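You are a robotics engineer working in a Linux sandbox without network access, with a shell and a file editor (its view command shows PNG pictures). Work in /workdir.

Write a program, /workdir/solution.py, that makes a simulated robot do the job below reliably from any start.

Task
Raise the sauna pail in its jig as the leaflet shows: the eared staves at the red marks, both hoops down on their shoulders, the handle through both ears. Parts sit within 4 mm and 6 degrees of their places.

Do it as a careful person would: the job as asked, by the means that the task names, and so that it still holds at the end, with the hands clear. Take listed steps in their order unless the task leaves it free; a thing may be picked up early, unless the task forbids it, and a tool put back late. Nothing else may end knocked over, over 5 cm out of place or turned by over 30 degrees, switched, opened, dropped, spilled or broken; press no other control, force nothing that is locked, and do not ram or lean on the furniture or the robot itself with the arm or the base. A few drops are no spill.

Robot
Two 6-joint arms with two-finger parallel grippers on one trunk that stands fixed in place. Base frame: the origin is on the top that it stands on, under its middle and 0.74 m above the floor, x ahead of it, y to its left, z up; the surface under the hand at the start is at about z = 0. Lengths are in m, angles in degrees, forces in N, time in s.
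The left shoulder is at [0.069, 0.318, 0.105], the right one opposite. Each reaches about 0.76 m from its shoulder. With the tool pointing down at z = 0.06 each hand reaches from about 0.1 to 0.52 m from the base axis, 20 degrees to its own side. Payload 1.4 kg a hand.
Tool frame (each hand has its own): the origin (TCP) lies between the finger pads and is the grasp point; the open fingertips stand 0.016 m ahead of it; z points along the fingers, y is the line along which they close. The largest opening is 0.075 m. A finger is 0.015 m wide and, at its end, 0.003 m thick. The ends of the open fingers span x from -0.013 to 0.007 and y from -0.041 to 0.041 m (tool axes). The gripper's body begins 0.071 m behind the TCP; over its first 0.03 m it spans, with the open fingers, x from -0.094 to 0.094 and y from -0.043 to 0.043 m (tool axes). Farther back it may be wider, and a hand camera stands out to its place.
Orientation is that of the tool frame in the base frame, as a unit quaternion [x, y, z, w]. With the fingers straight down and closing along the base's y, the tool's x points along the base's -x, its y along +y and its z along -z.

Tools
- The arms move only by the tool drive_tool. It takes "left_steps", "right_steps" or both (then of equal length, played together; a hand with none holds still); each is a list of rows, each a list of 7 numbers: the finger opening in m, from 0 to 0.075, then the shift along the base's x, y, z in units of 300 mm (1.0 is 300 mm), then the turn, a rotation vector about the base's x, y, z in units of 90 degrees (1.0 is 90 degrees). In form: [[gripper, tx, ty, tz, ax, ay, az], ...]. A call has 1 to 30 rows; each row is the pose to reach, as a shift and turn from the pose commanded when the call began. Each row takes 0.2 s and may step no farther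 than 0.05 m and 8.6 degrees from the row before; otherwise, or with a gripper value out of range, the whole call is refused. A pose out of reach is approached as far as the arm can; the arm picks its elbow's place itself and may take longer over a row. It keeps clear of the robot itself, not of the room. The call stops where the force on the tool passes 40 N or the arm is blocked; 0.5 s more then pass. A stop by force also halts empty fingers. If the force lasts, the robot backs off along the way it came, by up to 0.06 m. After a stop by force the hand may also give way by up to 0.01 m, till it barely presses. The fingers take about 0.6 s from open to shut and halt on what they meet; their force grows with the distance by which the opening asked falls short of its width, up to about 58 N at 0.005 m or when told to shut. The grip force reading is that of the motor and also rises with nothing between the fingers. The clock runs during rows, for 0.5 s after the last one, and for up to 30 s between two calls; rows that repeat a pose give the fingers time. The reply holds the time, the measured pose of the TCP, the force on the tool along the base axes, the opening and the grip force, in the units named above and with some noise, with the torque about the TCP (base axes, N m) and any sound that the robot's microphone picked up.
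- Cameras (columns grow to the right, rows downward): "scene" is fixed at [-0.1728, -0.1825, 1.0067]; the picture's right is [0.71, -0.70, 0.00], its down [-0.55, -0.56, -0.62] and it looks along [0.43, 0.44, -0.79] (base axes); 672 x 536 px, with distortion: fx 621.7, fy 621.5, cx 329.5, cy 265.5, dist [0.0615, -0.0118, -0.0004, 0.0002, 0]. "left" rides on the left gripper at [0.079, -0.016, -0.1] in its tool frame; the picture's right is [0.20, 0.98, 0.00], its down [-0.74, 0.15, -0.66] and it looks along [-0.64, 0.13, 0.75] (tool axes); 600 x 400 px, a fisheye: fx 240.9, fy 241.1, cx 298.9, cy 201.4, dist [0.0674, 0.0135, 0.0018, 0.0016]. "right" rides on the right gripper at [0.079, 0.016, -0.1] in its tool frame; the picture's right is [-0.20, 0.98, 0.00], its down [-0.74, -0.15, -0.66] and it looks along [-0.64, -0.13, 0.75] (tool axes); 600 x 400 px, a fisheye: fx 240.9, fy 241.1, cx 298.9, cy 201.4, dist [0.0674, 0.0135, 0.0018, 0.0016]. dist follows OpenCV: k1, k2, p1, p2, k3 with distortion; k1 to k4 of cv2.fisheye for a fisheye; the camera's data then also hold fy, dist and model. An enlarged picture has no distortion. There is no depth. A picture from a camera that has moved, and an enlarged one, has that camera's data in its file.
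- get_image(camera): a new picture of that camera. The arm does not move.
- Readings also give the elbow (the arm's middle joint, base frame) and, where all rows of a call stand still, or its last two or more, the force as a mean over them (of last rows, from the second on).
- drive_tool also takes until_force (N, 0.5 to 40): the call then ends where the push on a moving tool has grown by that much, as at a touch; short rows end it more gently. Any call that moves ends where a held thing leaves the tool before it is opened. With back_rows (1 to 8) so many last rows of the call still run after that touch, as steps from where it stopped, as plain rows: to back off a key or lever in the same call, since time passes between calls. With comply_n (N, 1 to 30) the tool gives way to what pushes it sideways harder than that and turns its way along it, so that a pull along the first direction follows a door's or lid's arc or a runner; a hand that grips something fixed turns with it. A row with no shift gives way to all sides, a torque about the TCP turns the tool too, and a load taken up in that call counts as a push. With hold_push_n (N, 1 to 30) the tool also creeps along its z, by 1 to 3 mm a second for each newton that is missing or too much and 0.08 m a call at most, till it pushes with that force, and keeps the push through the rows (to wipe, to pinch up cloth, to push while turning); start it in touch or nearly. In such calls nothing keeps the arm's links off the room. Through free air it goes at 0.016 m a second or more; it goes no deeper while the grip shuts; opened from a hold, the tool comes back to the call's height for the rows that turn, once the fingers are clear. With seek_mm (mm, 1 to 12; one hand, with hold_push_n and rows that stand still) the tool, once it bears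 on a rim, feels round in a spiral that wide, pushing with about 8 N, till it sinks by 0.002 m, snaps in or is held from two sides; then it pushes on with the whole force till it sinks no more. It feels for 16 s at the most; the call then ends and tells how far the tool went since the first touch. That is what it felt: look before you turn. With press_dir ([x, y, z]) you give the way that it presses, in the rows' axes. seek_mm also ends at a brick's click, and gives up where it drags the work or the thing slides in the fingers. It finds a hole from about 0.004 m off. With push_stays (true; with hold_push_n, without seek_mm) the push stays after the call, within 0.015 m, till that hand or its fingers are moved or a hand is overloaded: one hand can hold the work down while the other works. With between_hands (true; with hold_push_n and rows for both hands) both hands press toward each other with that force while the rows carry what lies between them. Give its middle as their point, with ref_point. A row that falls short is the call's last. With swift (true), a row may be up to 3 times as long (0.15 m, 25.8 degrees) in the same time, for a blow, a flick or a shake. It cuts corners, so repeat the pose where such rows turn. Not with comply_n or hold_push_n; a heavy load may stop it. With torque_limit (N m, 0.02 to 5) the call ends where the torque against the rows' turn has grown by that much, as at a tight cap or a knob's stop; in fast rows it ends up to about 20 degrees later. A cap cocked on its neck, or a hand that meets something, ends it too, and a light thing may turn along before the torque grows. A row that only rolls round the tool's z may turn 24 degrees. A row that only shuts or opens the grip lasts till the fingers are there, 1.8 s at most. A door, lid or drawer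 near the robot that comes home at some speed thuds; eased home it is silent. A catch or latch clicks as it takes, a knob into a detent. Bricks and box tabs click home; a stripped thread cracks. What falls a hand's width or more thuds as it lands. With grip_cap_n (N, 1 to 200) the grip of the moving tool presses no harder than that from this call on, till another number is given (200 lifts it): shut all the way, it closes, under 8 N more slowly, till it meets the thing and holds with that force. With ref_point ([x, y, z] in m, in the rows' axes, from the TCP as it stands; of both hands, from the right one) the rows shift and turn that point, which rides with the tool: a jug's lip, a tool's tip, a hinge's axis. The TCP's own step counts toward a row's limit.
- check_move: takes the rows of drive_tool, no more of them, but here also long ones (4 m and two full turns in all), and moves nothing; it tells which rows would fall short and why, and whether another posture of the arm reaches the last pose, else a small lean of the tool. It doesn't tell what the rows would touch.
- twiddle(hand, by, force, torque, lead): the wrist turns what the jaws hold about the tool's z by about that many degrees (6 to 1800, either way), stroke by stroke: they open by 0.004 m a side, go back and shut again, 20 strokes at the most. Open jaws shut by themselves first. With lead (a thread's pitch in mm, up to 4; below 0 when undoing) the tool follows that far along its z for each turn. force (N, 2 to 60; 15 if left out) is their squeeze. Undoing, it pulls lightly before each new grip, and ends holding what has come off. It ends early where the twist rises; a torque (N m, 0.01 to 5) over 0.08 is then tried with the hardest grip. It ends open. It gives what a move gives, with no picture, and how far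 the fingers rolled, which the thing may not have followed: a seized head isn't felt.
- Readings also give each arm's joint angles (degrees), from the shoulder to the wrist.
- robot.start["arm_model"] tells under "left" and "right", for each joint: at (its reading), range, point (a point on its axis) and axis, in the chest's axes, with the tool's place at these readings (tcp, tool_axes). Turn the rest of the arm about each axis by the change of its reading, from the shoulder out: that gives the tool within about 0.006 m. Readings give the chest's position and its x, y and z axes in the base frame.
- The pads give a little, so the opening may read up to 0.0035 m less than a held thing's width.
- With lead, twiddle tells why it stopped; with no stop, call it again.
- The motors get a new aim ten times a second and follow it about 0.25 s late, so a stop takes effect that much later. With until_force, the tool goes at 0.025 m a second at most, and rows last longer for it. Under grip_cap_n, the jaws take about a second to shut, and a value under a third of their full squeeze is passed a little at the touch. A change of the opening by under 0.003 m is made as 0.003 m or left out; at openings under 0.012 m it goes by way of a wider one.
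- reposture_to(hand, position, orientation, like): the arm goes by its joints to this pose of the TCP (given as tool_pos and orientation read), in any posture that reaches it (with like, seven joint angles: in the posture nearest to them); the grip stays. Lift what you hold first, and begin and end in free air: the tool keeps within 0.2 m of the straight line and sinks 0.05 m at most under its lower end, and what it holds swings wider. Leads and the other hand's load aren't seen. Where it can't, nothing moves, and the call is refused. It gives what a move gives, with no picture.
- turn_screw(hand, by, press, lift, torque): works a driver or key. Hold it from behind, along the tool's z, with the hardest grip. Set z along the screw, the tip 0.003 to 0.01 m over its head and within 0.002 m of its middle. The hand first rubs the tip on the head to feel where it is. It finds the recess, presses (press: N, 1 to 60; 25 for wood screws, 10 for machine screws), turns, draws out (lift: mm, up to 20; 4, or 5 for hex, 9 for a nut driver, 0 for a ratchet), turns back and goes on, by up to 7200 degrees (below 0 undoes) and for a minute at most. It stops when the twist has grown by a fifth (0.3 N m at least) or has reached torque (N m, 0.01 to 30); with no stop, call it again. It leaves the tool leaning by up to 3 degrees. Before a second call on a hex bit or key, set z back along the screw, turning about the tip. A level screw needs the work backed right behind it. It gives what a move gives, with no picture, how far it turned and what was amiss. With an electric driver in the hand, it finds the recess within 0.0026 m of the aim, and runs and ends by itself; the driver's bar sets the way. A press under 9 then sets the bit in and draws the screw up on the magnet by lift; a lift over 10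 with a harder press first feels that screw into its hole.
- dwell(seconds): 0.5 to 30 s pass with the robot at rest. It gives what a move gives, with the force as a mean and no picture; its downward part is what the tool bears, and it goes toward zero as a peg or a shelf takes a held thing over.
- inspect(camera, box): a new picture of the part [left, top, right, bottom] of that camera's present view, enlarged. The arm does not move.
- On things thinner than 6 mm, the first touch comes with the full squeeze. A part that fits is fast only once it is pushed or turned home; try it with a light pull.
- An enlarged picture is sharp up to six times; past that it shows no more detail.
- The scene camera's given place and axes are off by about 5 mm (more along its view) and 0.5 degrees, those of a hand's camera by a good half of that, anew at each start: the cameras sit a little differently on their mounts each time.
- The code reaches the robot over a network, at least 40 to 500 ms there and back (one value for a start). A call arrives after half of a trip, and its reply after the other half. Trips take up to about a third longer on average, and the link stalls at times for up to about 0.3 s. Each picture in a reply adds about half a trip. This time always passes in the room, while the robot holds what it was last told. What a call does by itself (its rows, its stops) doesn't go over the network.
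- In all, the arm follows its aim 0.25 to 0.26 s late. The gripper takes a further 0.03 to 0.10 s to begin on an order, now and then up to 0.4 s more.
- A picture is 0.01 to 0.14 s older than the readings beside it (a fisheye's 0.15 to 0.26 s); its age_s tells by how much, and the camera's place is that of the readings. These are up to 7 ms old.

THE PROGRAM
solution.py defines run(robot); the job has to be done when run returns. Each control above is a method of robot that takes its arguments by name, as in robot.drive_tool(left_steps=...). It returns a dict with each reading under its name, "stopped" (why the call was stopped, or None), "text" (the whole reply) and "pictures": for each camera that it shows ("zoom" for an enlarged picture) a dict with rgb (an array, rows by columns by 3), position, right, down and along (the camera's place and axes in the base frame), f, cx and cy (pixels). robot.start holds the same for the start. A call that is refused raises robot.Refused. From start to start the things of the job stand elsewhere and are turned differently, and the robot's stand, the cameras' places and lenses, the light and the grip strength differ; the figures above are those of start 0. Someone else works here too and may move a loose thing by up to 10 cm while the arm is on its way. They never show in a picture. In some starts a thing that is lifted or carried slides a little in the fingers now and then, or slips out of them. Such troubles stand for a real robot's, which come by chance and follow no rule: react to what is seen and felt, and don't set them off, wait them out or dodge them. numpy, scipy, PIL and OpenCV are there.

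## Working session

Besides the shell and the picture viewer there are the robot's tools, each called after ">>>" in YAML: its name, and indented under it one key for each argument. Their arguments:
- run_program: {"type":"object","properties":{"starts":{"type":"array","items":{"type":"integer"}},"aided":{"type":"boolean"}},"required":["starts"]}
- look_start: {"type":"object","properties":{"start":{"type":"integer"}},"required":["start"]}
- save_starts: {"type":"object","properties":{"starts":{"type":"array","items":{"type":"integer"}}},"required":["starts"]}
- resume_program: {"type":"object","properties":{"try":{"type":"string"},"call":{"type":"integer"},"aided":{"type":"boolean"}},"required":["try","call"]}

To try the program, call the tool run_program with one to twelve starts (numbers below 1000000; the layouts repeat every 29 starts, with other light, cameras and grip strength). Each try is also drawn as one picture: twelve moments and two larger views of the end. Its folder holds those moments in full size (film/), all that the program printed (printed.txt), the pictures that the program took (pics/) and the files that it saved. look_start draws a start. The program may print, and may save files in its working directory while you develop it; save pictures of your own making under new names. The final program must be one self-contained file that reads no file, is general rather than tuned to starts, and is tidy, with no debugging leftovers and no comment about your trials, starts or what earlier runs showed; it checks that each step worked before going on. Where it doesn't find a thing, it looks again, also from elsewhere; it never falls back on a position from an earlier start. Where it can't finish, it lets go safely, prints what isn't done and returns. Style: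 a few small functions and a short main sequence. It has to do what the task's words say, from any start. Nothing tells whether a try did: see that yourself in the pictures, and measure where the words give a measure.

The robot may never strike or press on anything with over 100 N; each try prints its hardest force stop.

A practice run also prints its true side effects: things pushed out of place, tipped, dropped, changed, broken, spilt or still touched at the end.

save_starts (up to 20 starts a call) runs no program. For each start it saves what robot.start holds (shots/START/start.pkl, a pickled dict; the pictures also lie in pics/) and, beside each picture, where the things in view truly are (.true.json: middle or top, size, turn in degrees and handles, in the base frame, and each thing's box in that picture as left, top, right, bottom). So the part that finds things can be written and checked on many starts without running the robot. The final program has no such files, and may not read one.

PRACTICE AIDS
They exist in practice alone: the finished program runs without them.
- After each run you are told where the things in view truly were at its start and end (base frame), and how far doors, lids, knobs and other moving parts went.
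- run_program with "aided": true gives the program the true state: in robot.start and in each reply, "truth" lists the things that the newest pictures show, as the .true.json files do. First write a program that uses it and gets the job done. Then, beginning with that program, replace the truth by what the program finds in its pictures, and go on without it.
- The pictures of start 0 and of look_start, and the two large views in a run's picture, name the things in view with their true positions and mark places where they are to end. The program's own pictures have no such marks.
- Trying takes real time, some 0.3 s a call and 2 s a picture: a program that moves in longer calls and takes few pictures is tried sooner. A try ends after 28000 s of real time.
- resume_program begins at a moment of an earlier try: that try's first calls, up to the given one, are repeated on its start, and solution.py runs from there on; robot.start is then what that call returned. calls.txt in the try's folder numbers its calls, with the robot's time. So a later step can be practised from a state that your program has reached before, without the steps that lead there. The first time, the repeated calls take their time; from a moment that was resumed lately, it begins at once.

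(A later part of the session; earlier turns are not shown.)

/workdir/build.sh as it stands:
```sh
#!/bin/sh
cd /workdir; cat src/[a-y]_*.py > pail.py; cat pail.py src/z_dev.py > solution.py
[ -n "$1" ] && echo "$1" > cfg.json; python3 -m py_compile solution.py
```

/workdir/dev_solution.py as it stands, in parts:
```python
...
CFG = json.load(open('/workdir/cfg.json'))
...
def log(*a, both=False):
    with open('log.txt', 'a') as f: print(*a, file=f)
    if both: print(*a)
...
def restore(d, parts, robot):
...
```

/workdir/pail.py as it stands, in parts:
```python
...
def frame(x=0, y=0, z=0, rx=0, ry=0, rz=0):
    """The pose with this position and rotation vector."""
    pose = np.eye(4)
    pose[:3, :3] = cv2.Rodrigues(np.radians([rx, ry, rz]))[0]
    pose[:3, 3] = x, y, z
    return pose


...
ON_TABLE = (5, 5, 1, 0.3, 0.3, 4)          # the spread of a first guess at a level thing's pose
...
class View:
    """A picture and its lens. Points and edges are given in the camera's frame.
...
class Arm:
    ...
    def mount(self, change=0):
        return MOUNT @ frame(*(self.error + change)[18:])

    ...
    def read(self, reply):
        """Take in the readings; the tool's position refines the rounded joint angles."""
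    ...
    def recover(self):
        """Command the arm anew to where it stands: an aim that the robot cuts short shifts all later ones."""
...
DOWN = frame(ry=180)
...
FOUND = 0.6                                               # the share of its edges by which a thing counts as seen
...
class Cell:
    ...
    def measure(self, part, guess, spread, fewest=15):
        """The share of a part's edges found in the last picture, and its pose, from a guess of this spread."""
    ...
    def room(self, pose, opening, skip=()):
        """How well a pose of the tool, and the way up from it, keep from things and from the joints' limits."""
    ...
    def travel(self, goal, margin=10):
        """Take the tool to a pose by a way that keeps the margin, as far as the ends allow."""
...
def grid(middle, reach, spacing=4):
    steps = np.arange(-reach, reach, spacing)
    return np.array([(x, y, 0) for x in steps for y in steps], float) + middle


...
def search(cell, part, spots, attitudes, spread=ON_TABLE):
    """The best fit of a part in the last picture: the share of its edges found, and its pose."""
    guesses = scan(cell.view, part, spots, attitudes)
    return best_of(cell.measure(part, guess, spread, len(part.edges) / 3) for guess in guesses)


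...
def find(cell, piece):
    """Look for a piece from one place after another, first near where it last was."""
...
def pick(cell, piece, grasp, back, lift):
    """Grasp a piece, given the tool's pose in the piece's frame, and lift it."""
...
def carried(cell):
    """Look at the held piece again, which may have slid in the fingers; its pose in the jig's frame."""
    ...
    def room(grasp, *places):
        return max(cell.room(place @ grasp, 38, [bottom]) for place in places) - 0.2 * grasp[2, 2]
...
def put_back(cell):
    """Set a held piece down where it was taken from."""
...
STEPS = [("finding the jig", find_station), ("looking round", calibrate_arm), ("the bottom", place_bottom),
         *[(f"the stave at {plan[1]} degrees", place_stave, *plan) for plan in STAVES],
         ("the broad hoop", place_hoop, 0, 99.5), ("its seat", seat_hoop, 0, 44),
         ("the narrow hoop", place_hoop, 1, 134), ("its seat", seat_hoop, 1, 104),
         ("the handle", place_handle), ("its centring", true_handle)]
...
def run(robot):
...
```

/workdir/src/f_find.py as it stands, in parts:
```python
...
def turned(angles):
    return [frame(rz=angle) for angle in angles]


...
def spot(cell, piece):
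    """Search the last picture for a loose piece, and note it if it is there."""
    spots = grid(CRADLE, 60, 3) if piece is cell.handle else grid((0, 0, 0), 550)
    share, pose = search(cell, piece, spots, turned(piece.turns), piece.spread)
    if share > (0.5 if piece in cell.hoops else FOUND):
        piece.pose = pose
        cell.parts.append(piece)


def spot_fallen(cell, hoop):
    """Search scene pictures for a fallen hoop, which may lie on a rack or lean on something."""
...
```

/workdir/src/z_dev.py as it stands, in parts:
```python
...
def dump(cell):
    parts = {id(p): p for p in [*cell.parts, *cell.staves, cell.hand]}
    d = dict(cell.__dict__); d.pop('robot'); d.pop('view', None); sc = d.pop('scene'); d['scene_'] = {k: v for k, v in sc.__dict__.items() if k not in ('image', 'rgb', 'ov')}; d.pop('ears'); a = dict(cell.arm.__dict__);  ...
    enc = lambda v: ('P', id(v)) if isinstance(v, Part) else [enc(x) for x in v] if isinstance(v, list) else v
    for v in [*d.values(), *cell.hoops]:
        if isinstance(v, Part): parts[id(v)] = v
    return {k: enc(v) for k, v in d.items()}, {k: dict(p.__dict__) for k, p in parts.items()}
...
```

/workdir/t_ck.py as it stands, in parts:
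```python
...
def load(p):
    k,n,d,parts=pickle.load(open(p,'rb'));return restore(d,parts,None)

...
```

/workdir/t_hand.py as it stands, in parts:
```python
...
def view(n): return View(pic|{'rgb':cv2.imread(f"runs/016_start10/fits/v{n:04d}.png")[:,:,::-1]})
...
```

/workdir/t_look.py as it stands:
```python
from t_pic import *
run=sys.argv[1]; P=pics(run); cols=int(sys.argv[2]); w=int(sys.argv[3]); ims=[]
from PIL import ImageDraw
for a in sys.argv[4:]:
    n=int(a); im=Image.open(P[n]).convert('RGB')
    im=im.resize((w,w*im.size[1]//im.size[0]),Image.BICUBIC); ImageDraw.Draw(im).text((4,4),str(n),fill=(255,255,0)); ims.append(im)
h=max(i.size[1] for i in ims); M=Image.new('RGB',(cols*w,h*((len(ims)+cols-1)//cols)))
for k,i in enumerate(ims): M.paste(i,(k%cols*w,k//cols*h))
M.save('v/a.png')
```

>>> run_program:
  starts: [106]
  aided: true

```text
start 106: the program ran to its end; ended at 361 s after 305 calls; force stops 0; side effects: none; picture: runs/047_start106/film.png
truly, at the start (base frame, m): pail bottom middle [0.459, 0.709, 0.025], turned -79.0 degrees; plain stave middle [0.226, 0.52, 0.069], turned -90.0 degrees; plain stave middle [0.278, 0.52, 0.069], turned -90.0 degrees; plain stave middle [0.33, 0.52, 0.069], turned -90.0 degrees; plain stave middle [0.382, 0.52, 0.069], turned -90.0 degrees; eared stave middle [0.434, 0.52, 0.1], turned -90.0 degrees; plain stave middle [0.226, 0.18, 0.069], turned -90.0 degrees; plain stave middle [0.278, 0.18, 0.069], turned -90.0 degrees; plain stave middle [0.33, 0.18, 0.069], turned -90.0 degrees; plain stave middle [0.382, 0.18, 0.069], turned -90.0 degrees; eared stave middle [0.434, 0.18, 0.1], turned -90.0 degrees; broad hoop middle [0.199, 0.693, 0.011], turned -65.0 degrees;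 narrow hoop middle [0.175, 0.049, 0.007], turned -94.0 degrees; pail handle middle [0.44, 0.025, 0.027], turned -90.0 degrees; new leather middle [0.3, -0.365, 0.008], turned -90.0 degrees; new leather middle [0.25, -0.44, 0.008], turned -90.0 degrees
truly, at the end (base frame, m): pail bottom middle [0.459, 0.709, 0.025], turned -79.0 degrees; plain stave middle [0.226, 0.52, 0.069], turned -90.0 degrees; plain stave middle [0.278, 0.52, 0.069], turned -90.0 degrees; plain stave middle [0.33, 0.52, 0.069], turned -90.0 degrees; plain stave middle [0.382, 0.52, 0.069], turned -90.0 degrees; eared stave middle [0.434, 0.52, 0.1], turned -90.0 degrees; plain stave middle [0.226, 0.18, 0.069], turned -90.0 degrees; plain stave middle [0.278, 0.18, 0.069], turned -90.0 degrees; plain stave middle [0.33, 0.18, 0.069], turned -90.0 degrees; plain stave middle [0.382, 0.18, 0.069], turned -90.0 degrees; eared stave middle [0.434, 0.18, 0.1], turned -90.0 degrees; broad hoop middle [0.206, 0.692, 0.011], turned -65.0 degrees; narrow hoop middle [0.175, 0.049, 0.007], turned -94.0 degrees; pail handle middle [0.44, 0.025, 0.027], turned -90.0 degrees; new leather middle [0.3, -0.365, 0.008], turned -90.0 degrees; new leather middle [0.25, -0.44, 0.008], turned -90.0 degrees
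e shoulder); short by 0.068 m and 12.0 degrees; another posture of the arm 
(150, 0) left hand would fall short: row 1, 2 (row 1: joint 4 at its end (1 is at the shoulder); short by 0.068 m and 12.0 degrees; another posture of the arm 
(150, -50) left hand would fall short: row 1 (row 1: joint 4 at its end (1 is at the shoulder); short by 0.068 m and 12.0 degrees; another posture of the arm rea
(110, 55) left hand would fall short: row 1, 2 (row 1: joint 4 at its end (1 is at the shoulder); short by 0.068 m and 12.0 degrees; another posture of the arm 
(200, 60) left hand would fall short: row 1, 2 (row 1: joint 4 at its end (1 is at the shoulder); short by 0.068 m and 12.0 degrees; another posture of the arm 
(200, -80) left hand would fall short: row 1 (row 1: joint 4 at its end (1 is at the shoulder); short by 0.068 m and 12.0 degrees; another posture of the arm rea
(120, -100) left hand would fall short: row 1 (row 1: joint 4 at its end (1 is at the shoulder); short by 0.068 m and 12.0 degrees; another posture of the arm rea
(145, -10) left hand would fall short: row 1, 2 (row 1: joint 4 at its end (1 is at the shoulder); short by 0.068 m and 12.0 degrees; another posture of the arm 
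(105, 120) left hand would fall short: row 1 (row 1: joint 4 at its end (1 is at the shoulder); short by 0.068 m and 12.0 degrees; another posture of the arm rea
(168, 659) left hand would fall short: row 1, 2 (row 1: joint 4 at its end (1 is at the shoulder); short by 0.068 m and 12.0 degrees; another posture of the arm 
(199, 693) left hand would fall short: row 1, 2 (row 1: joint 4 at its end (1 is at the shoulder); short by 0.068 m and 12.0 degrees; another posture of the arm 
(100, 640) left hand would fall short: row 1, 2 (row 1: joint 4 at its end (1 is at the shoulder); short by 0.068 m and 12.0 degrees; another posture of the arm 
(120, 560) left hand would fall short: row 1 (row 1: joint 4 at its end (1 is at the shoulder); short by 0.068 m and 12.0 degrees; another posture of the arm rea
(90, 600) left hand would fall short: row 1 (row 1: joint 4 at its end (1 is at the shoulder); short by 0.068 m and 12.0 degrees; another posture of the arm rea
(260, 670) left hand would fall short: row 1 (row 1: joint 4 at its end (1 is at the shoulder); short by 0.068 m and 12.0 degrees; another posture of the arm rea
hoop at [-88.77 339.67 -11.53]
   TROUBLE at call 197: the way is blocked
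Trouble: the way is blocked
NOT DONE probe
== end: call 200, 621s cpu 30 0:0 1:1 2:16
```

```bash
cd /workdir; grep -v '^(' runs/047_start106/printed.txt | cut -c1-220; grep -n -v 'jig\|hand' runs/047_start106/log.txt | cut -c1-200 | head -120
```

```text
plain mean aim-motor [ 0.56  0.37 -0.36  0.38  0.44  0.7 ]
moved [-0.03 -0.02 -0.01 -0.09 -0.16 -0.11] 74.89999999999999
recovered mean aim-motor [ 0.11  0.21 -0.23  0.05  0.14  0.25]
offset mean aim-motor [15.93  1.56 -1.51 -0.58  9.36 11.41]
moved [ 0.1   0.01  0.04  0.03 -0.6  -0.71]
recovered mean aim-motor [-0.8   0.09 -0.12  0.14 -0.5  -0.6 ]
hoop at [-101.17  335.05   -0.66]
   TROUBLE at call 49: the way is blocked
Trouble: the way is blocked
plain mean aim-motor [ 0.27  0.07 -0.18  0.14  0.23  0.11]
moved [ 0.1   0.03  0.27 -0.16  0.11 -0.1 ] 18.4
recovered mean aim-motor [-0.27  0.07 -0.21 -0.04 -0.23 -0.25]
offset mean aim-motor [10.98  2.46 -1.71  0.28  6.28  7.99]
moved [-0.35  0.05  0.03 -0.14 -0.64 -0.62]
recovered mean aim-motor [-0.76  0.23 -0.14 -0.04 -0.58 -0.45]
hoop at [-103.91  340.86   -8.42]
   TROUBLE at call 86: the way is blocked
Trouble: the way is blocked
plain mean aim-motor [ 0.03  0.07 -0.22  0.15  0.02  0.09]
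moved [-0.81 -0.01  0.09 -0.19 -0.79 -0.4 ] 18.4
recovered mean aim-motor [-0.25  0.02 -0.13 -0.04 -0.15 -0.15]
offset mean aim-motor [10.33  2.6  -1.98  0.42  5.78  7.44]
moved [-0.61  0.01  0.   -0.11 -1.09 -1.  ]
recovered mean aim-motor [ 0.33  0.17 -0.09 -0.01  0.13  0.34]
hoop at [-100.3   342.41  -10.81]
   TROUBLE at call 123: the way is blocked
Trouble: the way is blocked
plain mean aim-motor [ 0.03 -0.03 -0.14 -0.01  0.06 -0.04]
moved [-0.01 -0.08  0.09 -0.14  0.02 -0.  ] 18.4
recovered mean aim-motor [-0.09 -0.09 -0.05 -0.01 -0.05  0.  ]
offset mean aim-motor [11.15  2.6  -1.86  0.48  6.29  8.2 ]
moved [ 0.08  0.06  0.07 -0.08 -0.38 -0.5 ]
recovered mean aim-motor [ 1.12  0.12 -0.17  0.07  0.62  0.76]
hoop at [-90.63 341.15 -11.79]
   TROUBLE at call 160: the way is blocked
Trouble: the way is blocked
plain mean aim-motor [ 0.9   0.11 -0.26  0.33  0.56  0.65]
moved [ 0.22  0.01  0.03 -0.08 -0.22 -0.19] 18.4
recovered mean aim-motor [-0.36  0.1  -0.08 -0.19 -0.24 -0.4 ]
offset mean aim-motor [12.5   2.44 -1.85  0.09  7.15  8.85]
moved [-0.32  0.03  0.01 -0.02 -0.77 -0.71]
recovered mean aim-motor [ 0.21  0.12 -0.07 -0.    0.39  0.6 ]
hoop at [-88.77 339.67 -11.53]
   TROUBLE at call 197: the way is blocked
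Trouble: the way is blocked
NOT DONE probe
== end: call 200, 621s cpu 30 0:0 1:1 2:16
5:   [1] leaflet 0.96 n366 [-3.9  -5.39 -0.18  0.29  1.28  1.68]
6:   [1] leaflet 0.65 n366 [-0.89  1.32  1.22 -0.17  1.06 -1.62]
7:   [1] leaflet 0.61 n366 [-2.38  1.99  1.32  0.05  1.08 -1.5 ]
8:== 1 looking round: call 1, 6s
11:   route 38 rows 0.8s
14:   route 19 rows 0.1s
17:   route 34 rows 0.1s
20:   route 43 rows 0.1s
22:   [13] bottom 0.00 n10 [0. 0. 0. 0. 0. 0.]
23:   [13] bottom 0.00 n0 [0. 0. 0. 0. 0. 0.]
24:   [13] bottom 0.00 n0 [0. 0. 0. 0. 0. 0.]
25:   [13] broad hoop 0.00 n0 [0. 0. 0. 0. 0. 0.]
26:   [13] broad hoop 0.00 n0 [0. 0. 0. 0. 0. 0.]
27:   [13] broad hoop 0.00 n57 [0. 0. 0. 0. 0. 0.]
28:   [13] narrow hoop 0.00 n61 [0. 0. 0. 0. 0. 0.]
29:   [13] narrow hoop 0.00 n42 [0. 0. 0. 0. 0. 0.]
30:   [13] narrow hoop 0.00 n44 [0. 0. 0. 0. 0. 0.]
34:   route 52 rows 0.2s
37:   [16] bottom 0.94 n165 [-0.31  2.37 -0.5  -0.   -0.04 -1.05]
38:   [16] bottom 0.35 n172 [ 3.81 -3.49  0.14 -0.   -0.04  0.01]
39:   [16] bottom 0.29 n172 [-11.02  -2.89  -0.14   0.    -0.03   2.06]
40:   [16] broad hoop 0.72 n383 [-1.13 -1.48 -0.34  0.13 -0.05  0.  ]
41:   [16] broad hoop 0.23 n350 [-0.91 -0.98 -0.19  0.03  0.12  0.  ]
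42:   [16] broad hoop 0.26 n378 [ 8.12 -5.01 -0.17  0.1   0.17  0.  ]
43:   [16] narrow hoop 0.56 n355 [-3.17 -6.95 -0.66 -0.04 -0.    0.  ]
44:   [16] narrow hoop 0.24 n339 [ 0.72  4.15 -0.84 -0.15  0.18 -0.  ]
45:   [16] narrow hoop 0.27 n368 [ 2.76 -6.71 -0.58  0.16 -0.12 -0.  ]
46:== 2 probe: call 16, 138s
47:   route 44 rows 0.1s
49:   route 40 rows 0.1s
50:   [43] narrow hoop 0.43 n319 [ 6.65 -2.54 -6.05  0.27  0.39 -0.  ]
51:   [43] narrow hoop 0.46 n307 [-3.89 -3.28 -1.72 -0.37 -0.17 -0.  ]
52:   settle 1.19 in 1
53:   TROUBLE at call 49: the way is blocked
54:   route 54 rows 1.6s
56:   route 47 rows 1.9s
57:   [79] narrow hoop 0.47 n238 [-2.85 -3.93 -2.27 -0.15 -0.21  0.  ]
58:   [79] narrow hoop 0.53 n248 [ 0.51  0.78 -0.13 -0.24  0.19 -0.  ]
59:   settle 2.63 in 2
60:   TROUBLE at call 86: the way is blocked
61:   route 55 rows 1.3s
63:   route 57 rows 1.5s
65:   [116] narrow hoop 0.50 n250 [-1.28  9.66 -1.04  0.05 -0.08  0.  ]
66:   [116] narrow hoop 0.49 n249 [ 0.06  0.15  0.06  0.03 -0.04  0.  ]
67:   settle 0.84 in 1
68:   TROUBLE at call 123: the way is blocked
69:   route 56 rows 1.8s
71:   route 54 rows 0.9s
74:   [153] narrow hoop 0.47 n297 [ 0.95  2.18  0.26  0.04 -0.02 -0.  ]
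75:   [153] narrow hoop 0.45 n298 [-0.05 -0.03 -0.03  0.01  0.01 -0.  ]
76:   settle 0.99 in 1
77:   TROUBLE at call 160: the way is blocked
78:   route 52 rows 1.7s
80:   route 53 rows 1.3s
82:   [190] narrow hoop 0.52 n289 [ 0.15 -0.06  0.25 -0.1  -0.03 -0.  ]
83:   [190] narrow hoop 0.53 n291 [ 0.04 -0.    0.03 -0.02 -0.03 -0.  ]
84:   settle 1.59 in 1
85:   TROUBLE at call 197: the way is blocked
86:NOT DONE probe
87:== end: call 200, 621s cpu 30 0:0 1:1 2:16
```

```bash
cd /workdir; cat > t_conf.py <<'E'
import glob,re,collections
for f in sorted(glob.glob('runs/0[34]*/log.txt')):
    t=open(f).read()
    m=re.search(r'== 1 looking round.*?\n(.*?)== 2',t,re.S)
    if not m: continue
    d=collections.OrderedDict()
    for n,name,s in re.findall(r'\[(\d+)\] (broad hoop|narrow hoop|bottom|handle) (\d\.\d+)',m.group(1)):
        d.setdefault((n,name),[]).append(float(s))
    print(f[5:-8].ljust(14),' | '.join(f"{k[0]} {k[1][:3]} {max(v):.2f}" for k,v in d.items()))
E
python3 t_conf.py | tail -70; python3 t_look.py 047_start106 2 900 13 16
```

```text
030_start0     13 bot 0.41 | 13 bro 0.34 | 13 nar 0.75 | 13 han 0.80 | 16 bot 1.00 | 16 bro 0.70
030_start10    13 bot 0.39 | 13 bro 0.38 | 13 nar 0.73 | 13 han 0.77 | 16 bot 0.85 | 16 bro 0.72
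030_start12    13 bot 0.39 | 13 bro 0.35 | 13 nar 0.71 | 13 han 0.73 | 16 bot 0.90 | 16 bro 0.71
030_start14    13 bot 0.29 | 13 bro 0.41 | 13 nar 0.67 | 13 han 0.76 | 16 bot 0.83 | 16 bro 0.76
030_start2     13 bot 0.00 | 13 bro 0.41 | 13 nar 0.68 | 13 han 0.80 | 16 bot 0.91 | 16 bro 0.77
030_start22    13 bot 0.31 | 13 bro 0.33 | 13 nar 0.73 | 13 han 0.66 | 16 bot 0.85 | 16 bro 0.74
030_start28    13 bot 0.45 | 13 bro 0.36 | 13 nar 0.76 | 13 han 0.76 | 16 bot 0.46 | 16 bro 0.70
030_start3     13 bot 0.38 | 13 bro 0.37 | 13 nar 0.69 | 13 han 0.71 | 16 bot 0.91 | 16 bro 0.75
030_start5     13 bot 0.32 | 13 bro 0.31 | 13 nar 0.72 | 13 han 0.66 | 16 bot 0.91 | 16 bro 0.77
030_start6     13 bot 0.00 | 13 bro 0.00 | 13 nar 0.00 | 13 han 0.72 | 16 bot 0.86 | 16 bro 0.77 | 16 nar 0.51
030_start8     13 bot 0.33 | 13 bro 0.36 | 13 nar 0.76 | 13 han 0.77 | 16 bot 0.42 | 16 bro 0.72
030_start9     13 bot 0.28 | 13 bro 0.31 | 13 nar 0.76 | 13 han 0.69 | 16 bot 0.86 | 16 bro 0.68
031_start0     13 bot 0.47 | 13 bro 0.34 | 13 nar 0.76 | 13 han 0.81 | 16 bot 0.95 | 16 bro 0.71
031_start10    13 bot 0.36 | 13 bro 0.39 | 13 nar 0.74 | 13 han 0.77 | 16 bot 0.91 | 16 bro 0.72
031_start11    13 bot 0.35 | 13 bro 0.35 | 13 nar 0.72 | 13 han 0.66 | 16 bot 0.92 | 16 bro 0.72
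031_start12    13 bot 0.43 | 13 bro 0.32 | 13 nar 0.74 | 13 han 0.75 | 16 bot 0.85 | 16 bro 0.71
031_start14    13 bot 0.21 | 13 bro 0.41 | 13 nar 0.69 | 13 han 0.73 | 16 bot 0.84 | 16 bro 0.74
031_start2     13 bot 0.36 | 13 bro 0.37 | 13 nar 0.69 | 13 han 0.81 | 16 bot 0.88 | 16 bro 0.77
031_start22    13 bot 0.27 | 13 bro 0.32 | 13 nar 0.72 | 13 han 0.74 | 16 bot 0.87 | 16 bro 0.72
031_start3     13 bot 0.35 | 13 bro 0.36 | 13 nar 0.70 | 13 han 0.72 | 16 bot 0.94 | 16 bro 0.75
031_start5     13 bot 0.00 | 13 bro 0.41 | 13 nar 0.74 | 13 han 0.55 | 16 bot 0.89 | 16 bro 0.77
031_start6     13 bot 0.00 | 13 bro 0.00 | 13 nar 0.00 | 13 han 0.73 | 16 bot 0.84 | 16 bro 0.76 | 16 nar 0.36
031_start7     13 bot 0.00 | 13 bro 0.00 | 13 nar 0.00 | 13 han 0.76 | 16 bot 0.89 | 16 bro 0.72 | 16 nar 0.33
031_start9     13 bot 0.39 | 13 bro 0.32 | 13 nar 0.74 | 13 han 0.70 | 16 bot 0.90 | 16 bro 0.68
035_start31    13 bot 0.00 | 13 bro 0.00 | 13 nar 0.69 | 13 han 0.74 | 16 bot 0.91 | 16 bro 0.76
035_start32    13 bot 0.00 | 13 bro 0.35 | 13 nar 0.70 | 13 han 0.71 | 16 bot 0.95 | 16 bro 0.76
035_start35    13 bot 0.00 | 13 bro 0.00 | 13 nar 0.00 | 13 han 0.76 | 16 bot 0.87 | 16 bro 0.77 | 16 nar 0.55
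035_start38    13 bot 0.44 | 13 bro 0.32 | 13 nar 0.73 | 13 han 0.69 | 16 bot 0.90 | 16 bro 0.66
035_start40    13 bot 0.00 | 13 bro 0.39 | 13 nar 0.69 | 13 han 0.70 | 16 bot 0.93 | 16 bro 0.75
035_start41    13 bot 0.45 | 13 bro 0.32 | 13 nar 0.76 | 13 han 0.74 | 16 bot 0.91 | 16 bro 0.76
035_start43    13 bot 0.43 | 13 bro 0.40 | 13 nar 0.72 | 13 han 0.78 | 16 bot 0.84 | 16 bro 0.74
035_start51    13 bot 0.39 | 13 bro 0.30 | 13 nar 0.70 | 13 han 0.73 | 16 bot 0.84 | 16 bro 0.75
036_start31    13 bot 0.52 | 13 bro 0.49 | 13 nar 0.68 | 13 han 0.78 | 16 bot 0.93 | 16 bro 0.78
036_start38    13 bot 0.33 | 13 bro 0.34 | 13 nar 0.76 | 13 han 0.69 | 16 bot 0.87 | 16 bro 0.65
036_start44    13 bot 0.42 | 13 bro 0.37 | 13 nar 0.75 | 13 han 0.76 | 16 bot 0.97 | 16 bro 0.73
036_start47    13 bot 0.40 | 13 bro 0.32 | 13 nar 0.61 | 13 han 0.74 | 16 bot 0.87 | 16 bro 0.73
036_start49    13 bot 0.41 | 13 bro 0.40 | 13 nar 0.76 | 13 han 0.83 | 16 bot 0.89 | 16 bro 0.79
036_start50    13 bot 0.33 | 13 bro 0.35 | 13 nar 0.77 | 13 han 0.76 | 16 bot 0.99 | 16 bro 0.75
036_start51    13 bot 0.32 | 13 bro 0.32 | 13 nar 0.70 | 13 han 0.77 | 16 bot 0.86 | 16 bro 0.75
036_start52    13 bot 0.39 | 13 bro 0.34 | 13 nar 0.76 | 13 han 0.77 | 16 bot 0.84 | 16 bro 0.73
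036_start53    13 bot 0.29 | 13 bro 0.35 | 13 nar 0.77 | 13 han 0.77 | 16 bot 0.97 | 16 bro 0.74
037_start54    13 bot 0.22 | 13 bro 0.35 | 13 nar 0.78 | 13 han 0.70 | 16 bot 0.94 | 16 bro 0.73
037_start55    13 bot 0.00 | 13 bro 0.16 | 13 nar 0.70 | 13 han 0.81 | 16 bot 0.92 | 16 bro 0.75
037_start56    13 bot 0.34 | 13 bro 0.37 | 13 nar 0.75 | 13 han 0.78 | 16 bot 0.79 | 16 bro 0.72
037_start57    13 bot 0.31 | 13 bro 0.35 | 13 nar 0.78 | 13 han 0.76 | 16 bot 0.34 | 16 bro 0.72
037_start58    13 bot 0.39 | 13 bro 0.36 | 13 nar 0.77 | 13 han 0.65 | 16 bot 0.90 | 16 bro 0.71
037_start59    13 bot 0.32 | 13 bro 0.39 | 13 nar 0.72 | 13 han 0.72 | 16 bot 0.92 | 16 bro 0.74
037_start60    13 bot 0.00 | 13 bro 0.45 | 13 nar 0.73 | 13 han 0.78 | 16 bot 0.95 | 16 bro 0.78
037_start61    13 bot 0.00 | 13 bro 0.34 | 13 nar 0.65 | 13 han 0.72 | 16 bot 0.91 | 16 bro 0.72
037_start62    13 bot 0.00 | 13 bro 0.38 | 13 nar 0.73 | 13 han 0.72 | 16 bot 0.91 | 16 bro 0.77
039_start68    13 bot 0.35 | 13 bro 0.33 | 13 nar 0.71 | 13 han 0.76 | 16 bot 0.86 | 16 bro 0.72
041_start18    13 bot 0.00 | 13 bro 0.37 | 13 nar 0.64 | 13 han 0.71 | 16 bot 0.94 | 16 bro 0.71
041_start20    13 bot 0.46 | 13 bro 0.36 | 13 nar 0.70 | 13 han 0.81 | 16 bot 0.91 | 16 bro 0.76
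041_start33    13 bot 0.00 | 13 bro 0.34 | 13 nar 0.70 | 13 han 0.69 | 16 bot 0.90 | 16 bro 0.75
041_start42    13 bot 0.28 | 13 bro 0.34 | 13 nar 0.76 | 13 han 0.69 | 16 bot 0.92 | 16 bro 0.75
042_start70    13 bot 0.36 | 13 bro 0.31 | 13 nar 0.76 | 13 han 0.72 | 16 bot 0.91 | 16 bro 0.74
042_start71    13 bot 0.46 | 13 bro 0.36 | 13 nar 0.74 | 13 han 0.76 | 16 bot 0.94 | 16 bro 0.78
042_start72    13 bot 0.38 | 13 bro 0.35 | 13 nar 0.72 | 13 han 0.79 | 16 bot 0.87 | 16 bro 0.74
042_start73    13 bot 0.38 | 13 bro 0.38 | 13 nar 0.73 | 13 han 0.78 | 16 bot 0.94 | 16 bro 0.71
042_start74    13 bot 0.33 | 13 bro 0.34 | 13 nar 0.73 | 13 han 0.74 | 16 bot 0.86 | 16 bro 0.72
042_start75    13 bot 0.42 | 13 bro 0.34 | 13 nar 0.77 | 13 han 0.77 | 16 bot 0.92 | 16 bro 0.70
042_start76    13 bot 0.00 | 13 bro 0.39 | 13 nar 0.36 | 13 han 0.71 | 16 bot 0.97 | 16 bro 0.78 | 16 nar 0.37
042_start78    13 bot 0.39 | 13 bro 0.35 | 13 nar 0.75 | 13 han 0.79 | 16 bot 0.93 | 16 bro 0.75
042_start79    13 bot 0.41 | 13 bro 0.34 | 13 nar 0.75 | 13 han 0.85 | 16 bot 0.95 | 16 bro 0.73
042_start80    13 bot 0.38 | 13 bro 0.38 | 13 nar 0.73 | 13 han 0.82 | 16 bot 0.81 | 16 bro 0.71
042_start81    13 bot 0.39 | 13 bro 0.35 | 13 nar 0.77 | 13 han 0.76 | 16 bot 0.87 | 16 bro 0.75
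044_start106   13 bot 0.51 | 13 bro 0.00 | 13 nar 0.00 | 13 han 0.75 | 16 bot 0.95 | 16 bro 0.75 | 16 nar 0.43
047_start106   13 bot 0.00 | 13 bro 0.00 | 13 nar 0.00 | 13 han 0.75 | 16 bot 0.94 | 16 bro 0.72 | 16 nar 0.56
```

View /workdir/v/a.png

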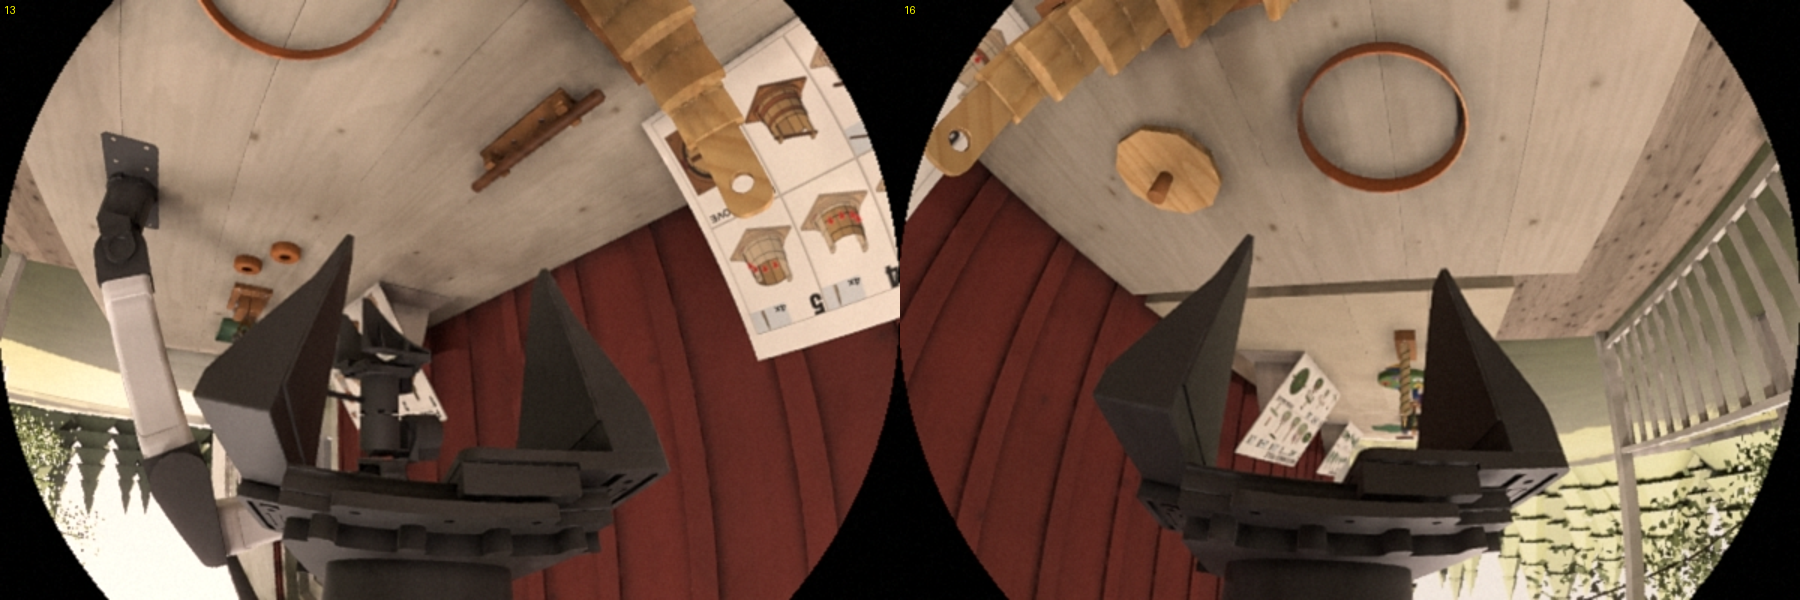

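```bash
cd /workdir; python3 - <<'E'
p='src/f_find.py'; s=open(p).read()
old='''    share, pose = search(cell, piece, spots, turned(piece.turns), piece.spread)
    if share > (0.5 if piece in cell.hoops else FOUND):
        piece.pose = pose
'''
new='''    share, pose = search(cell, piece, spots, turned(piece.turns), piece.spread)
    least = FOUND
    if piece in cell.hoops:                               # the hoops look alike: this one has to fit better
        least = max(0.5, *[cell.measure(hoop, pose, ON_TABLE)[0] for hoop in cell.hoops if hoop is not piece])
    if share > least:
        piece.pose = pose
'''
assert old in s; open(p,'w').write(s.replace(old,new))
E
./build.sh; cat t_ck.py | head -30; ls runs/047_start106 runs/047_start106/pics | head -30; cat runs/047_start106/calls.txt | head -20
```

```text
import sys,pickle
import solution as S
from solution import *
def load(p):
    k,n,d,parts=pickle.load(open(p,'rb'));return restore(d,parts,None)

import types
S.REC=types.SimpleNamespace(n=0); S.CFG.update(keep=0,overlay=0)
runs/047_start106:
calls.txt
ck00.pkl
ck01.pkl
ck02.pkl
ck03.pkl
ckfail.pkl
film
film.png
log.txt
ov
pics
printed.txt
servo.pkl
solution.py

runs/047_start106/pics:
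000_left.json
000_left.png
000_right.json
000_right.png
000_scene.json
000_scene.png
001_scene.json
001_scene.png
002_left.json
002_left.png
006_left.json
006_left.png
009_left.json
1 0.3 s get_image
2 3.1 s get_image
3 11.0 s drive_tool
4 13.3 s drive_tool
5 13.4 s get_image
6 18.6 s drive_tool
7 18.7 s get_image
8 25.6 s drive_tool
9 27.2 s drive_tool
10 27.3 s get_image
11 34.3 s drive_tool
12 37.6 s drive_tool
13 37.7 s get_image
14 48.0 s drive_tool
15 53.2 s drive_tool
16 53.2 s get_image
17 63.2 s drive_tool
18 66.7 s drive_tool
19 66.8 s get_image
20 68.0 s drive_tool
```

```bash
cd /workdir; ls runs/047_start106/pics | tr '\n' ' '; cat > t_riv.py <<'E'
from t_ck import *
import glob,json,os
from PIL import Image
from multiprocessing import Pool
S.CFG.update(verbose=0)
def pic(run,n):
    fs=sorted(glob.glob(f'{run}/pics/*_left.json'))
    f=min(fs,key=lambda f:abs(int(os.path.basename(f)[:3])-n))
    p=json.load(open(f)); p['rgb']=np.array(Image.open(f[:-4]+'png').convert('RGB')); return f,p
def one(run):
    k,n,d,parts=pickle.load(open(run+'/ck02.pkl','rb')); cell=restore(d,parts,None); arm=cell.arm
    sv={e['n']:e for e in pickle.load(open(run+'/servo.pkl','rb'))}
    fs=sorted(glob.glob(f'{run}/pics/*_left.json')); out=run[5:]
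    for idx,call in ((5,12),(6,15)):
        f=fs[idx]; p=json.load(open(f)); p['rgb']=np.array(Image.open(f[:-4]+'png').convert('RGB'))
        arm.q=sv[max(c for c in sv if c<=call)]['q']; cell.view=View(p); cell.view.tool=inv(arm.mount()); cell.view.world=inv(arm.pose()@arm.mount())
        cell.parts=[x for x in cell.parts if x not in cell.hoops]
        for h,o in (cell.hoops,cell.hoops[::-1]):
            share,pose=search(cell,h,grid((0,0,0),550),turned([0]),h.spread)
            out+=f' | {os.path.basename(f)[:3]} {h.name[:3]} {share:.2f} rival {cell.measure(o,pose,ON_TABLE)[0]:.2f}'
    return out
if __name__=='__main__':
    for o in Pool(4).map(one,['runs/047_start106','runs/044_start106',*sorted(glob.glob('runs/042*'))[:10],'runs/036_start31','runs/037_start60','runs/036_start47']): print(o)
E
nproc; time python3 t_riv.py
```

```text
000_left.json 000_left.png 000_right.json 000_right.png 000_scene.json 000_scene.png 001_scene.json 001_scene.png 002_left.json 002_left.png 006_left.json 006_left.png 009_left.json 009_left.png 013_left.json 013_left.png 017_left.json 017_left.png 022_left.json 022_left.png 026_left.json 026_left.png 077_left.json 077_left.png 092_left.json 092_left.png 142_left.json 142_left.png 157_left.json 157_left.png 205_left.json 205_left.png 220_left.json 220_left.png 268_left.json 268_left.png 282_left.json 282_left.png 329_left.json 329_left.png 2multiprocessing.pool.RemoteTraceback: 
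"""
Traceback (most recent call last):
  File "/workdir/t_riv.py", line 11, in one
    k,n,d,parts=pickle.load(open(run+'/ck02.pkl','rb')); cell=restore(d,parts,None); arm=cell.arm
                                                              ~~~~~~~^^^^^^^^^^^^^^
  File "/workdir/solution.py", line 1356, in restore
    cell = Cell.__new__(Cell); cell.__dict__.update({k: dec(v) for k, v in d.items()}); cell.robot = robot
                                                        ~~~^^^
  File "/workdir/solution.py", line 1355, in <lambda>
    dec = lambda v: P[v[1]] if isinstance(v, tuple) and v[0] == 'P' else [dec(x) for x in v] if isinstance(v, list) else v
                                                                          ~~~^^^
  File "/workdir/solution.py", line 1355, in <lambda>
    dec = lambda v: P[v[1]] if isinstance(v, tuple) and v[0] == 'P' else [dec(x) for x in v] if isinstance(v, list) else v
                    ~^^^^^^
KeyError: 140531056585424
"""

The above exception was the direct cause of the following exception:

Traceback (most recent call last):
  File "/workdir/t_riv.py", line 23, in <module>
    for o in Pool(4).map(one,['runs/047_start106','runs/044_start106',*sorted(glob.glob('runs/042*'))[:10],'runs/036_start31','runs/037_start60','runs/036_start47']): print(o)
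             ~~~~~~~~~~~^^^^^^^^^^^^^^^^^^^^^^^^^^^^^^^^^^^^^^^^^^^^^^^^^^^^^^^^^^^^^^^^^^^^^^^^^^^^^^^^^^^^^^^^^^^^^^^^^^^^^^^^^^^^^^^^^^^^^^^^^^^^^^^^^^^^^^^^^^^^^
KeyError: 140531056585424

real	0m27.766s
user	0m52.691s
sys	0m2.135s
```

```bash
cd /workdir; sed -i 's/for v in \[\*d.values(), \*cell.hoops\]:/for v in [*d.values(), *cell.hoops, *cell.body]:/; s/dec = lambda v: P\[v\[1\]\]/dec = lambda v: P.get(v[1])/' src/z_dev.py; ./build.sh; sed -i "s/Pool(4).map(one,.*): print(o)/Pool(2).imap(one,['runs\/047_start106','runs\/044_start106',*sorted(glob.glob('runs\/042*'))[:7],'runs\/036_start31','runs\/037_start60','runs\/036_start47']): print(o,flush=True)/" t_riv.py; time python3 t_riv.py
```

```text
047_start106 | 017 bro 0.00 rival 0.00 | 017 nar 0.00 rival 0.85 | 022 bro 0.72 rival 0.55 | 022 nar 0.56 rival 0.72
044_start106 | 017 bro 0.00 rival 0.00 | 017 nar 0.00 rival 0.88 | 022 bro 0.75 rival 0.56 | 022 nar 0.56 rival 0.76
042_start70 | 017 bro 0.32 rival 0.73 | 017 nar 0.78 rival 0.30 | 022 bro 0.74 rival 0.52 | 022 nar 0.53 rival 0.74
042_start71 | 017 bro 0.37 rival 0.72 | 017 nar 0.74 rival 0.38 | 022 bro 0.78 rival 0.54 | 022 nar 0.44 rival 0.79
042_start72 | 017 bro 0.35 rival 0.71 | 017 nar 0.73 rival 0.34 | 021 bro 0.74 rival 0.56 | 021 nar 0.55 rival 0.75
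042_start73 | 017 bro 0.36 rival 0.72 | 017 nar 0.72 rival 0.36 | 021 bro 0.71 rival 0.47 | 021 nar 0.35 rival 0.28
042_start74 | 017 bro 0.34 rival 0.71 | 017 nar 0.73 rival 0.33 | 021 bro 0.71 rival 0.39 | 021 nar 0.41 rival 0.70
042_start75 | 017 bro 0.33 rival 0.77 | 017 nar 0.78 rival 0.34 | 021 bro 0.71 rival 0.49 | 021 nar 0.34 rival 0.69
042_start76 | 017 bro 0.41 rival 0.71 | 017 nar 0.70 rival 0.39 | 022 bro 0.77 rival 0.49 | 022 nar 0.41 rival 0.75
036_start31 | 017 bro 0.48 rival 0.57 | 017 nar 0.68 rival 0.37 | 022 bro 0.78 rival 0.55 | 022 nar 0.48 rival 0.77
037_start60 | 017 bro 0.46 rival 0.37 | 017 nar 0.74 rival 0.46 | 022 bro 0.78 rival 0.56 | 022 nar 0.54 rival 0.79
036_start47 | 017 bro 0.31 rival 0.33 | 017 nar 0.63 rival 0.38 | 022 bro 0.72 rival 0.37 | 022 nar 0.39 rival 0.70
real	0m23.435s
user	0m44.671s
sys	0m1.656s
```

```bash
cd /workdir; cat > x_reach.py <<'E'
def probe(cell):
    arm = cell.arm
    hoop = cell.hoops[1]
    find(cell, hoop); print('hoop at', hoop.pose[:3, 3])
    pinch = frame(hoop.inner + 0.9, 6, hoop.height + 4.5, rz=-90) @ DOWN @ frame(ry=-38)
    poses = [hoop.pose @ frame(rz=turn) for turn in range(0, 360, 15)]
    hoop.pose = max(poses, key=lambda pose: cell.room(pose @ pinch, 18, [hoop]))
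    pick(cell, hoop, pinch, 25, 30); print('picked', arm.q, arm.width)
    m = arm.motor.copy(); arm.recover(); print('moved', arm.motor - m, arm.width)
    way = frame(0, -7, 228, rx=6) @ frame(rz=145)
    cell.travel(way @ inv(hoop.pose), 12); carried(cell); print('over', arm.q, arm.width)
    put_back(cell); print('put back')
STEPS[2:] = [('probe', probe)]
E
./build.sh '{"keep":0,"extra":"/workdir/x_reach.py"}'
```

```text
(no output)
```

>>> run_program:
  starts: [106]
  aided: true

```text
start 106: the program ran to its end; ended at 346 s after 115 calls; force stops 0; side effects: none; picture: runs/048_start106/film.png
truly, at the start (base frame, m): pail bottom middle [0.459, 0.709, 0.025], turned -79.0 degrees; plain stave middle [0.226, 0.52, 0.069], turned -90.0 degrees; plain stave middle [0.278, 0.52, 0.069], turned -90.0 degrees; plain stave middle [0.33, 0.52, 0.069], turned -90.0 degrees; plain stave middle [0.382, 0.52, 0.069], turned -90.0 degrees; eared stave middle [0.434, 0.52, 0.1], turned -90.0 degrees; plain stave middle [0.226, 0.18, 0.069], turned -90.0 degrees; plain stave middle [0.278, 0.18, 0.069], turned -90.0 degrees; plain stave middle [0.33, 0.18, 0.069], turned -90.0 degrees; plain stave middle [0.382, 0.18, 0.069], turned -90.0 degrees; eared stave middle [0.434, 0.18, 0.1], turned -90.0 degrees; broad hoop middle [0.199, 0.693, 0.011], turned -65.0 degrees; narrow hoop middle [0.175, 0.049, 0.007], turned -94.0 degrees; pail handle middle [0.44, 0.025, 0.027], turned -90.0 degrees; new leather middle [0.3, -0.365, 0.008], turned -90.0 degrees; new leather middle [0.25, -0.44, 0.008], turned -90.0 degrees
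truly, at the end (base frame, m): pail bottom middle [0.459, 0.709, 0.025], turned -79.0 degrees; plain stave middle [0.226, 0.52, 0.069], turned -90.0 degrees; plain stave middle [0.278, 0.52, 0.069], turned -90.0 degrees; plain stave middle [0.33, 0.52, 0.069], turned -90.0 degrees; plain stave middle [0.382, 0.52, 0.069], turned -90.0 degrees; eared stave middle [0.434, 0.52, 0.1], turned -90.0 degrees; plain stave middle [0.226, 0.18, 0.069], turned -90.0 degrees; plain stave middle [0.278, 0.18, 0.069], turned -90.0 degrees; plain stave middle [0.33, 0.18, 0.069], turned -90.0 degrees; plain stave middle [0.382, 0.18, 0.069], turned -90.0 degrees; eared stave middle [0.434, 0.18, 0.1], turned -90.0 degrees; broad hoop middle [0.199, 0.693, 0.011], turned -65.0 degrees; narrow hoop middle [0.23, 0.041, 0.007], turned -61.0 degrees; pail handle middle [0.44, 0.025, 0.027], turned -90.0 degrees; new leather middle [0.3, -0.365, 0.008], turned -90.0 degrees; new leather middle [0.25, -0.44, 0.008], turned -90.0 degrees
hoop at [-126.83 -302.06   -0.43]
picked [  53.38   20.59   99.16   62.54   52.16 -100.35] 2.2
moved [ 0.04  0.04  0.03 -0.1  -0.01  0.  ] 2.2
   !! 38 stopped in row 16 (left hand): the held thing left the tool; the commanded pose is now the measured one []
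   TROUBLE at call 38: the arm was stopped: stopped in row 16 (left hand): the held thing left the tool; the commanded pose is now the measured one
Trouble: the arm was stopped: stopped in row 16 (left hand): the held thing left the tool; the commanded pose is now the measured one
   TROUBLE at call 56: the narrow hoop was not found
Trouble: the narrow hoop was not found
   TROUBLE at call 75: the narrow hoop was not found
Trouble: the narrow hoop was not found
   TROUBLE at call 94: the narrow hoop was not found
Trouble: the narrow hoop was not found
   TROUBLE at call 113: the narrow hoop was not found
Trouble: the narrow hoop was not found
NOT DONE probe
== end: call 115, 513s cpu 48 0:0 1:1 2:16
```

```bash
cd /workdir; grep -n 'SLID\|left the tool\|TROUBLE' runs/044_start106/log.txt | cut -c1-200 | head; grep -n -v 'hand' runs/048_start106/log.txt | sed -n 30,80p | cut -c1-180; sed -n 20,42p runs/048_start106/calls.txt; python3 - <<'E'
import pickle,numpy as np
np.set_printoptions(precision=1,suppress=True,linewidth=200)
S=pickle.load(open('/workdir/runs/048_start106/servo.pkl','rb'))
for e in S:
    if 30<=e['n']<=42: print(e['n'],e['q0'],'->',e['q'],len(e['path']),e['force'],e['held'])
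E
```

```text
342:   SLID at call 182 plain stave [-2.76  0.3   3.34 -0.5   1.97 -0.08]
798:   !! 426 stopped in row 7 (left hand): the held thing left the tool; the commanded pose is now the measured one []
799:   TROUBLE at call 426: the broad hoop slipped out of the fingers
964:   TROUBLE at call 558: the way is blocked
975:   TROUBLE at call 566: the way is blocked
986:   TROUBLE at call 574: the way is blocked
997:   TROUBLE at call 582: the way is blocked
1008:   TROUBLE at call 590: the way is blocked
37:   [16] jig 0.00 n12 [0. 0. 0. 0. 0. 0.]
38:   [16] jig 0.00 n12 [0. 0. 0. 0. 0. 0.]
39:   [16] bottom 0.95 n165 [-2.5  -0.62 -1.07 -0.01  0.08 -1.27]
40:   [16] bottom 0.32 n171 [ 2.35 -8.79 -0.01  0.02  0.02 -5.52]
41:   [16] bottom 0.26 n172 [-3.55  6.9   0.83  0.07 -0.1  -0.74]
42:   [16] broad hoop 0.73 n383 [-2.26  2.86 -0.49  0.11  0.01 -0.  ]
43:   [16] broad hoop 0.24 n357 [-1.64  1.98 -0.4  -0.02  0.13  0.  ]
44:   [16] broad hoop 0.73 n383 [25.69 -9.09 -0.55  0.12  0.01  0.  ]
45:   [16] narrow hoop 0.61 n369 [-1.97 -9.2  -0.8  -0.   -0.01  0.02]
46:   [16] narrow hoop 0.31 n297 [-4.94  0.28  1.1   0.17  0.16  0.  ]
47:   [16] narrow hoop 0.27 n349 [ 3.48  4.85 -0.63 -0.02  0.18 -0.  ]
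48:   [16] narrow hoop 0.30 n369 [-2.08 -2.35  0.29  0.05  0.02 -0.  ]
49:   [16] broad hoop 0.74 n383 [ 2.67  2.4  -1.28 -0.03 -0.01  0.04]
50:== 2 probe: call 16, 87s
51:   route 12 rows 0.0s
52:   [18] jig 0.79 n29 [ 0.22 -0.48  0.37 -0.03 -0.11 -0.06]
53:   [18] narrow hoop 0.00 n143 [0. 0. 0. 0. 0. 0.]
54:   [18] narrow hoop 0.21 n350 [-8.42  7.82 -0.44 -0.09  0.03  0.  ]
55:   [18] narrow hoop 0.00 n98 [0. 0. 0. 0. 0. 0.]
56:   [18] broad hoop 0.21 n351 [-6.92 -2.16 -0.74 -0.11  0.19  0.02]
57:   route 43 rows 0.1s
58:   [21] narrow hoop 0.68 n376 [-0.83 -0.06 -0.43 -0.08  0.05 -0.  ]
59:   [21] narrow hoop 0.22 n368 [16.21  7.76 -1.46  0.13 -0.2  -0.  ]
60:   [21] narrow hoop 0.36 n184 [-0.48 -2.85  0.05  0.09  0.01 -0.  ]
61:   [21] broad hoop 0.35 n385 [ 5.11 -0.74 -0.96  0.04 -0.15  0.03]
62:   route 23 rows 0.1s
63:   [24] narrow hoop 0.85 n345 [-0.16  0.93  1.28 -0.39 -0.36  0.  ]
64:   [24] narrow hoop 0.86 n345 [-0.01 -0.01  0.01 -0.02 -0.02  0.  ]
65:   settle 2.54 in 0
66:   settle 0.92 in 0
67:   [30] narrow hoop 0.86 n327 [-0.2   0.5   0.26  0.18  0.16  0.  ]
68:   [30] narrow hoop 0.86 n327 [ 0.01  0.01 -0.    0.01  0.01  0.  ]
69:   near True [-0.7   0.74  0.31 -0.39 -0.05  0.35] 6 6
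70:   width 2.2
71:   [34] narrow hoop 0.88 n326 [-0.24  0.56 -0.32  0.68  0.07 -0.7 ]
72:   [34] narrow hoop 0.89 n325 [ 0.    0.55 -0.58  0.54  0.09 -0.86]
73:   [34] narrow hoop 0.89 n325 [-3.65  0.7  -5.33  0.51  0.09 -0.89]
74:   [34] narrow hoop 0.53 n341 [ 1.21  0.42  1.22  0.55  0.09 -0.86]
75:   [34] narrow hoop 0.54 n341 [-2.45  0.55 -3.45  0.54  0.08 -0.91]
76:   [34] narrow hoop 0.54 n342 [-6.12  0.66 -8.06  0.52  0.06 -0.97]
77:   route 54 rows 2.7s
80:   route 13 rows 0.1s
81:   [42] narrow hoop 0.00 n114 [0. 0. 0. 0. 0. 0.]
82:   [42] narrow hoop 0.00 n0 [0. 0. 0. 0. 0. 0.]
83:   [42] narrow hoop 0.00 n133 [0. 0. 0. 0. 0. 0.]
84:   [42] broad hoop 0.44 n296 [ 2.32  0.04 -1.02  0.08  0.05  0.05]
85:   route 7 rows 0.0s
86:   [44] jig 0.89 n38 [ 0.36  0.66  0.32  0.08 -0.17 -0.11]
87:   [44] narrow hoop 0.00 n108 [0. 0. 0. 0. 0. 0.]
88:   [44] narrow hoop 0.00 n0 [0. 0. 0. 0. 0. 0.]
89:   [44] narrow hoop 0.00 n0 [0. 0. 0. 0. 0. 0.]
20 68.0 s drive_tool
21 68.0 s get_image
22 70.6 s drive_tool
23 76.1 s drive_tool
24 76.2 s get_image
25 77.5 s drive_tool
26 78.4 s drive_tool
27 79.4 s drive_tool
28 80.3 s drive_tool
29 81.3 s drive_tool
30 81.4 s get_image
31 83.2 s drive_tool
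32 83.2 s get_image
33 85.3 s drive_tool
34 85.3 s get_image
35 87.0 s drive_tool
36 88.6 s dwell
37 89.4 s reposture_to
38 95.8 s drive_tool
39 97.3 s dwell
40 98.1 s reposture_to
41 101.6 s drive_tool
42 101.6 s get_image
33 [ 53.6  23.  102.4  57.4  52.1 -99.7] -> [ 53.4  21.5  98.3  63.3  52.2 -99.9] 6 [ 1.   0.1 -3. ] narrow hoop
35 [ 53.4  21.5  98.3  63.3  52.2 -99.9] -> [  53.4   20.6   99.2   62.5   52.2 -100.4] 1 [ 2.7 -2.1 -0.8] narrow hoop
41 [ 45.1   0.1  95.6  59.3  66.1 -66.4] -> [ 50.7  -4.8  83.5  71.5  95.9 -51.2] 13 [ 0.   0.9 -0.7] narrow hoop
```

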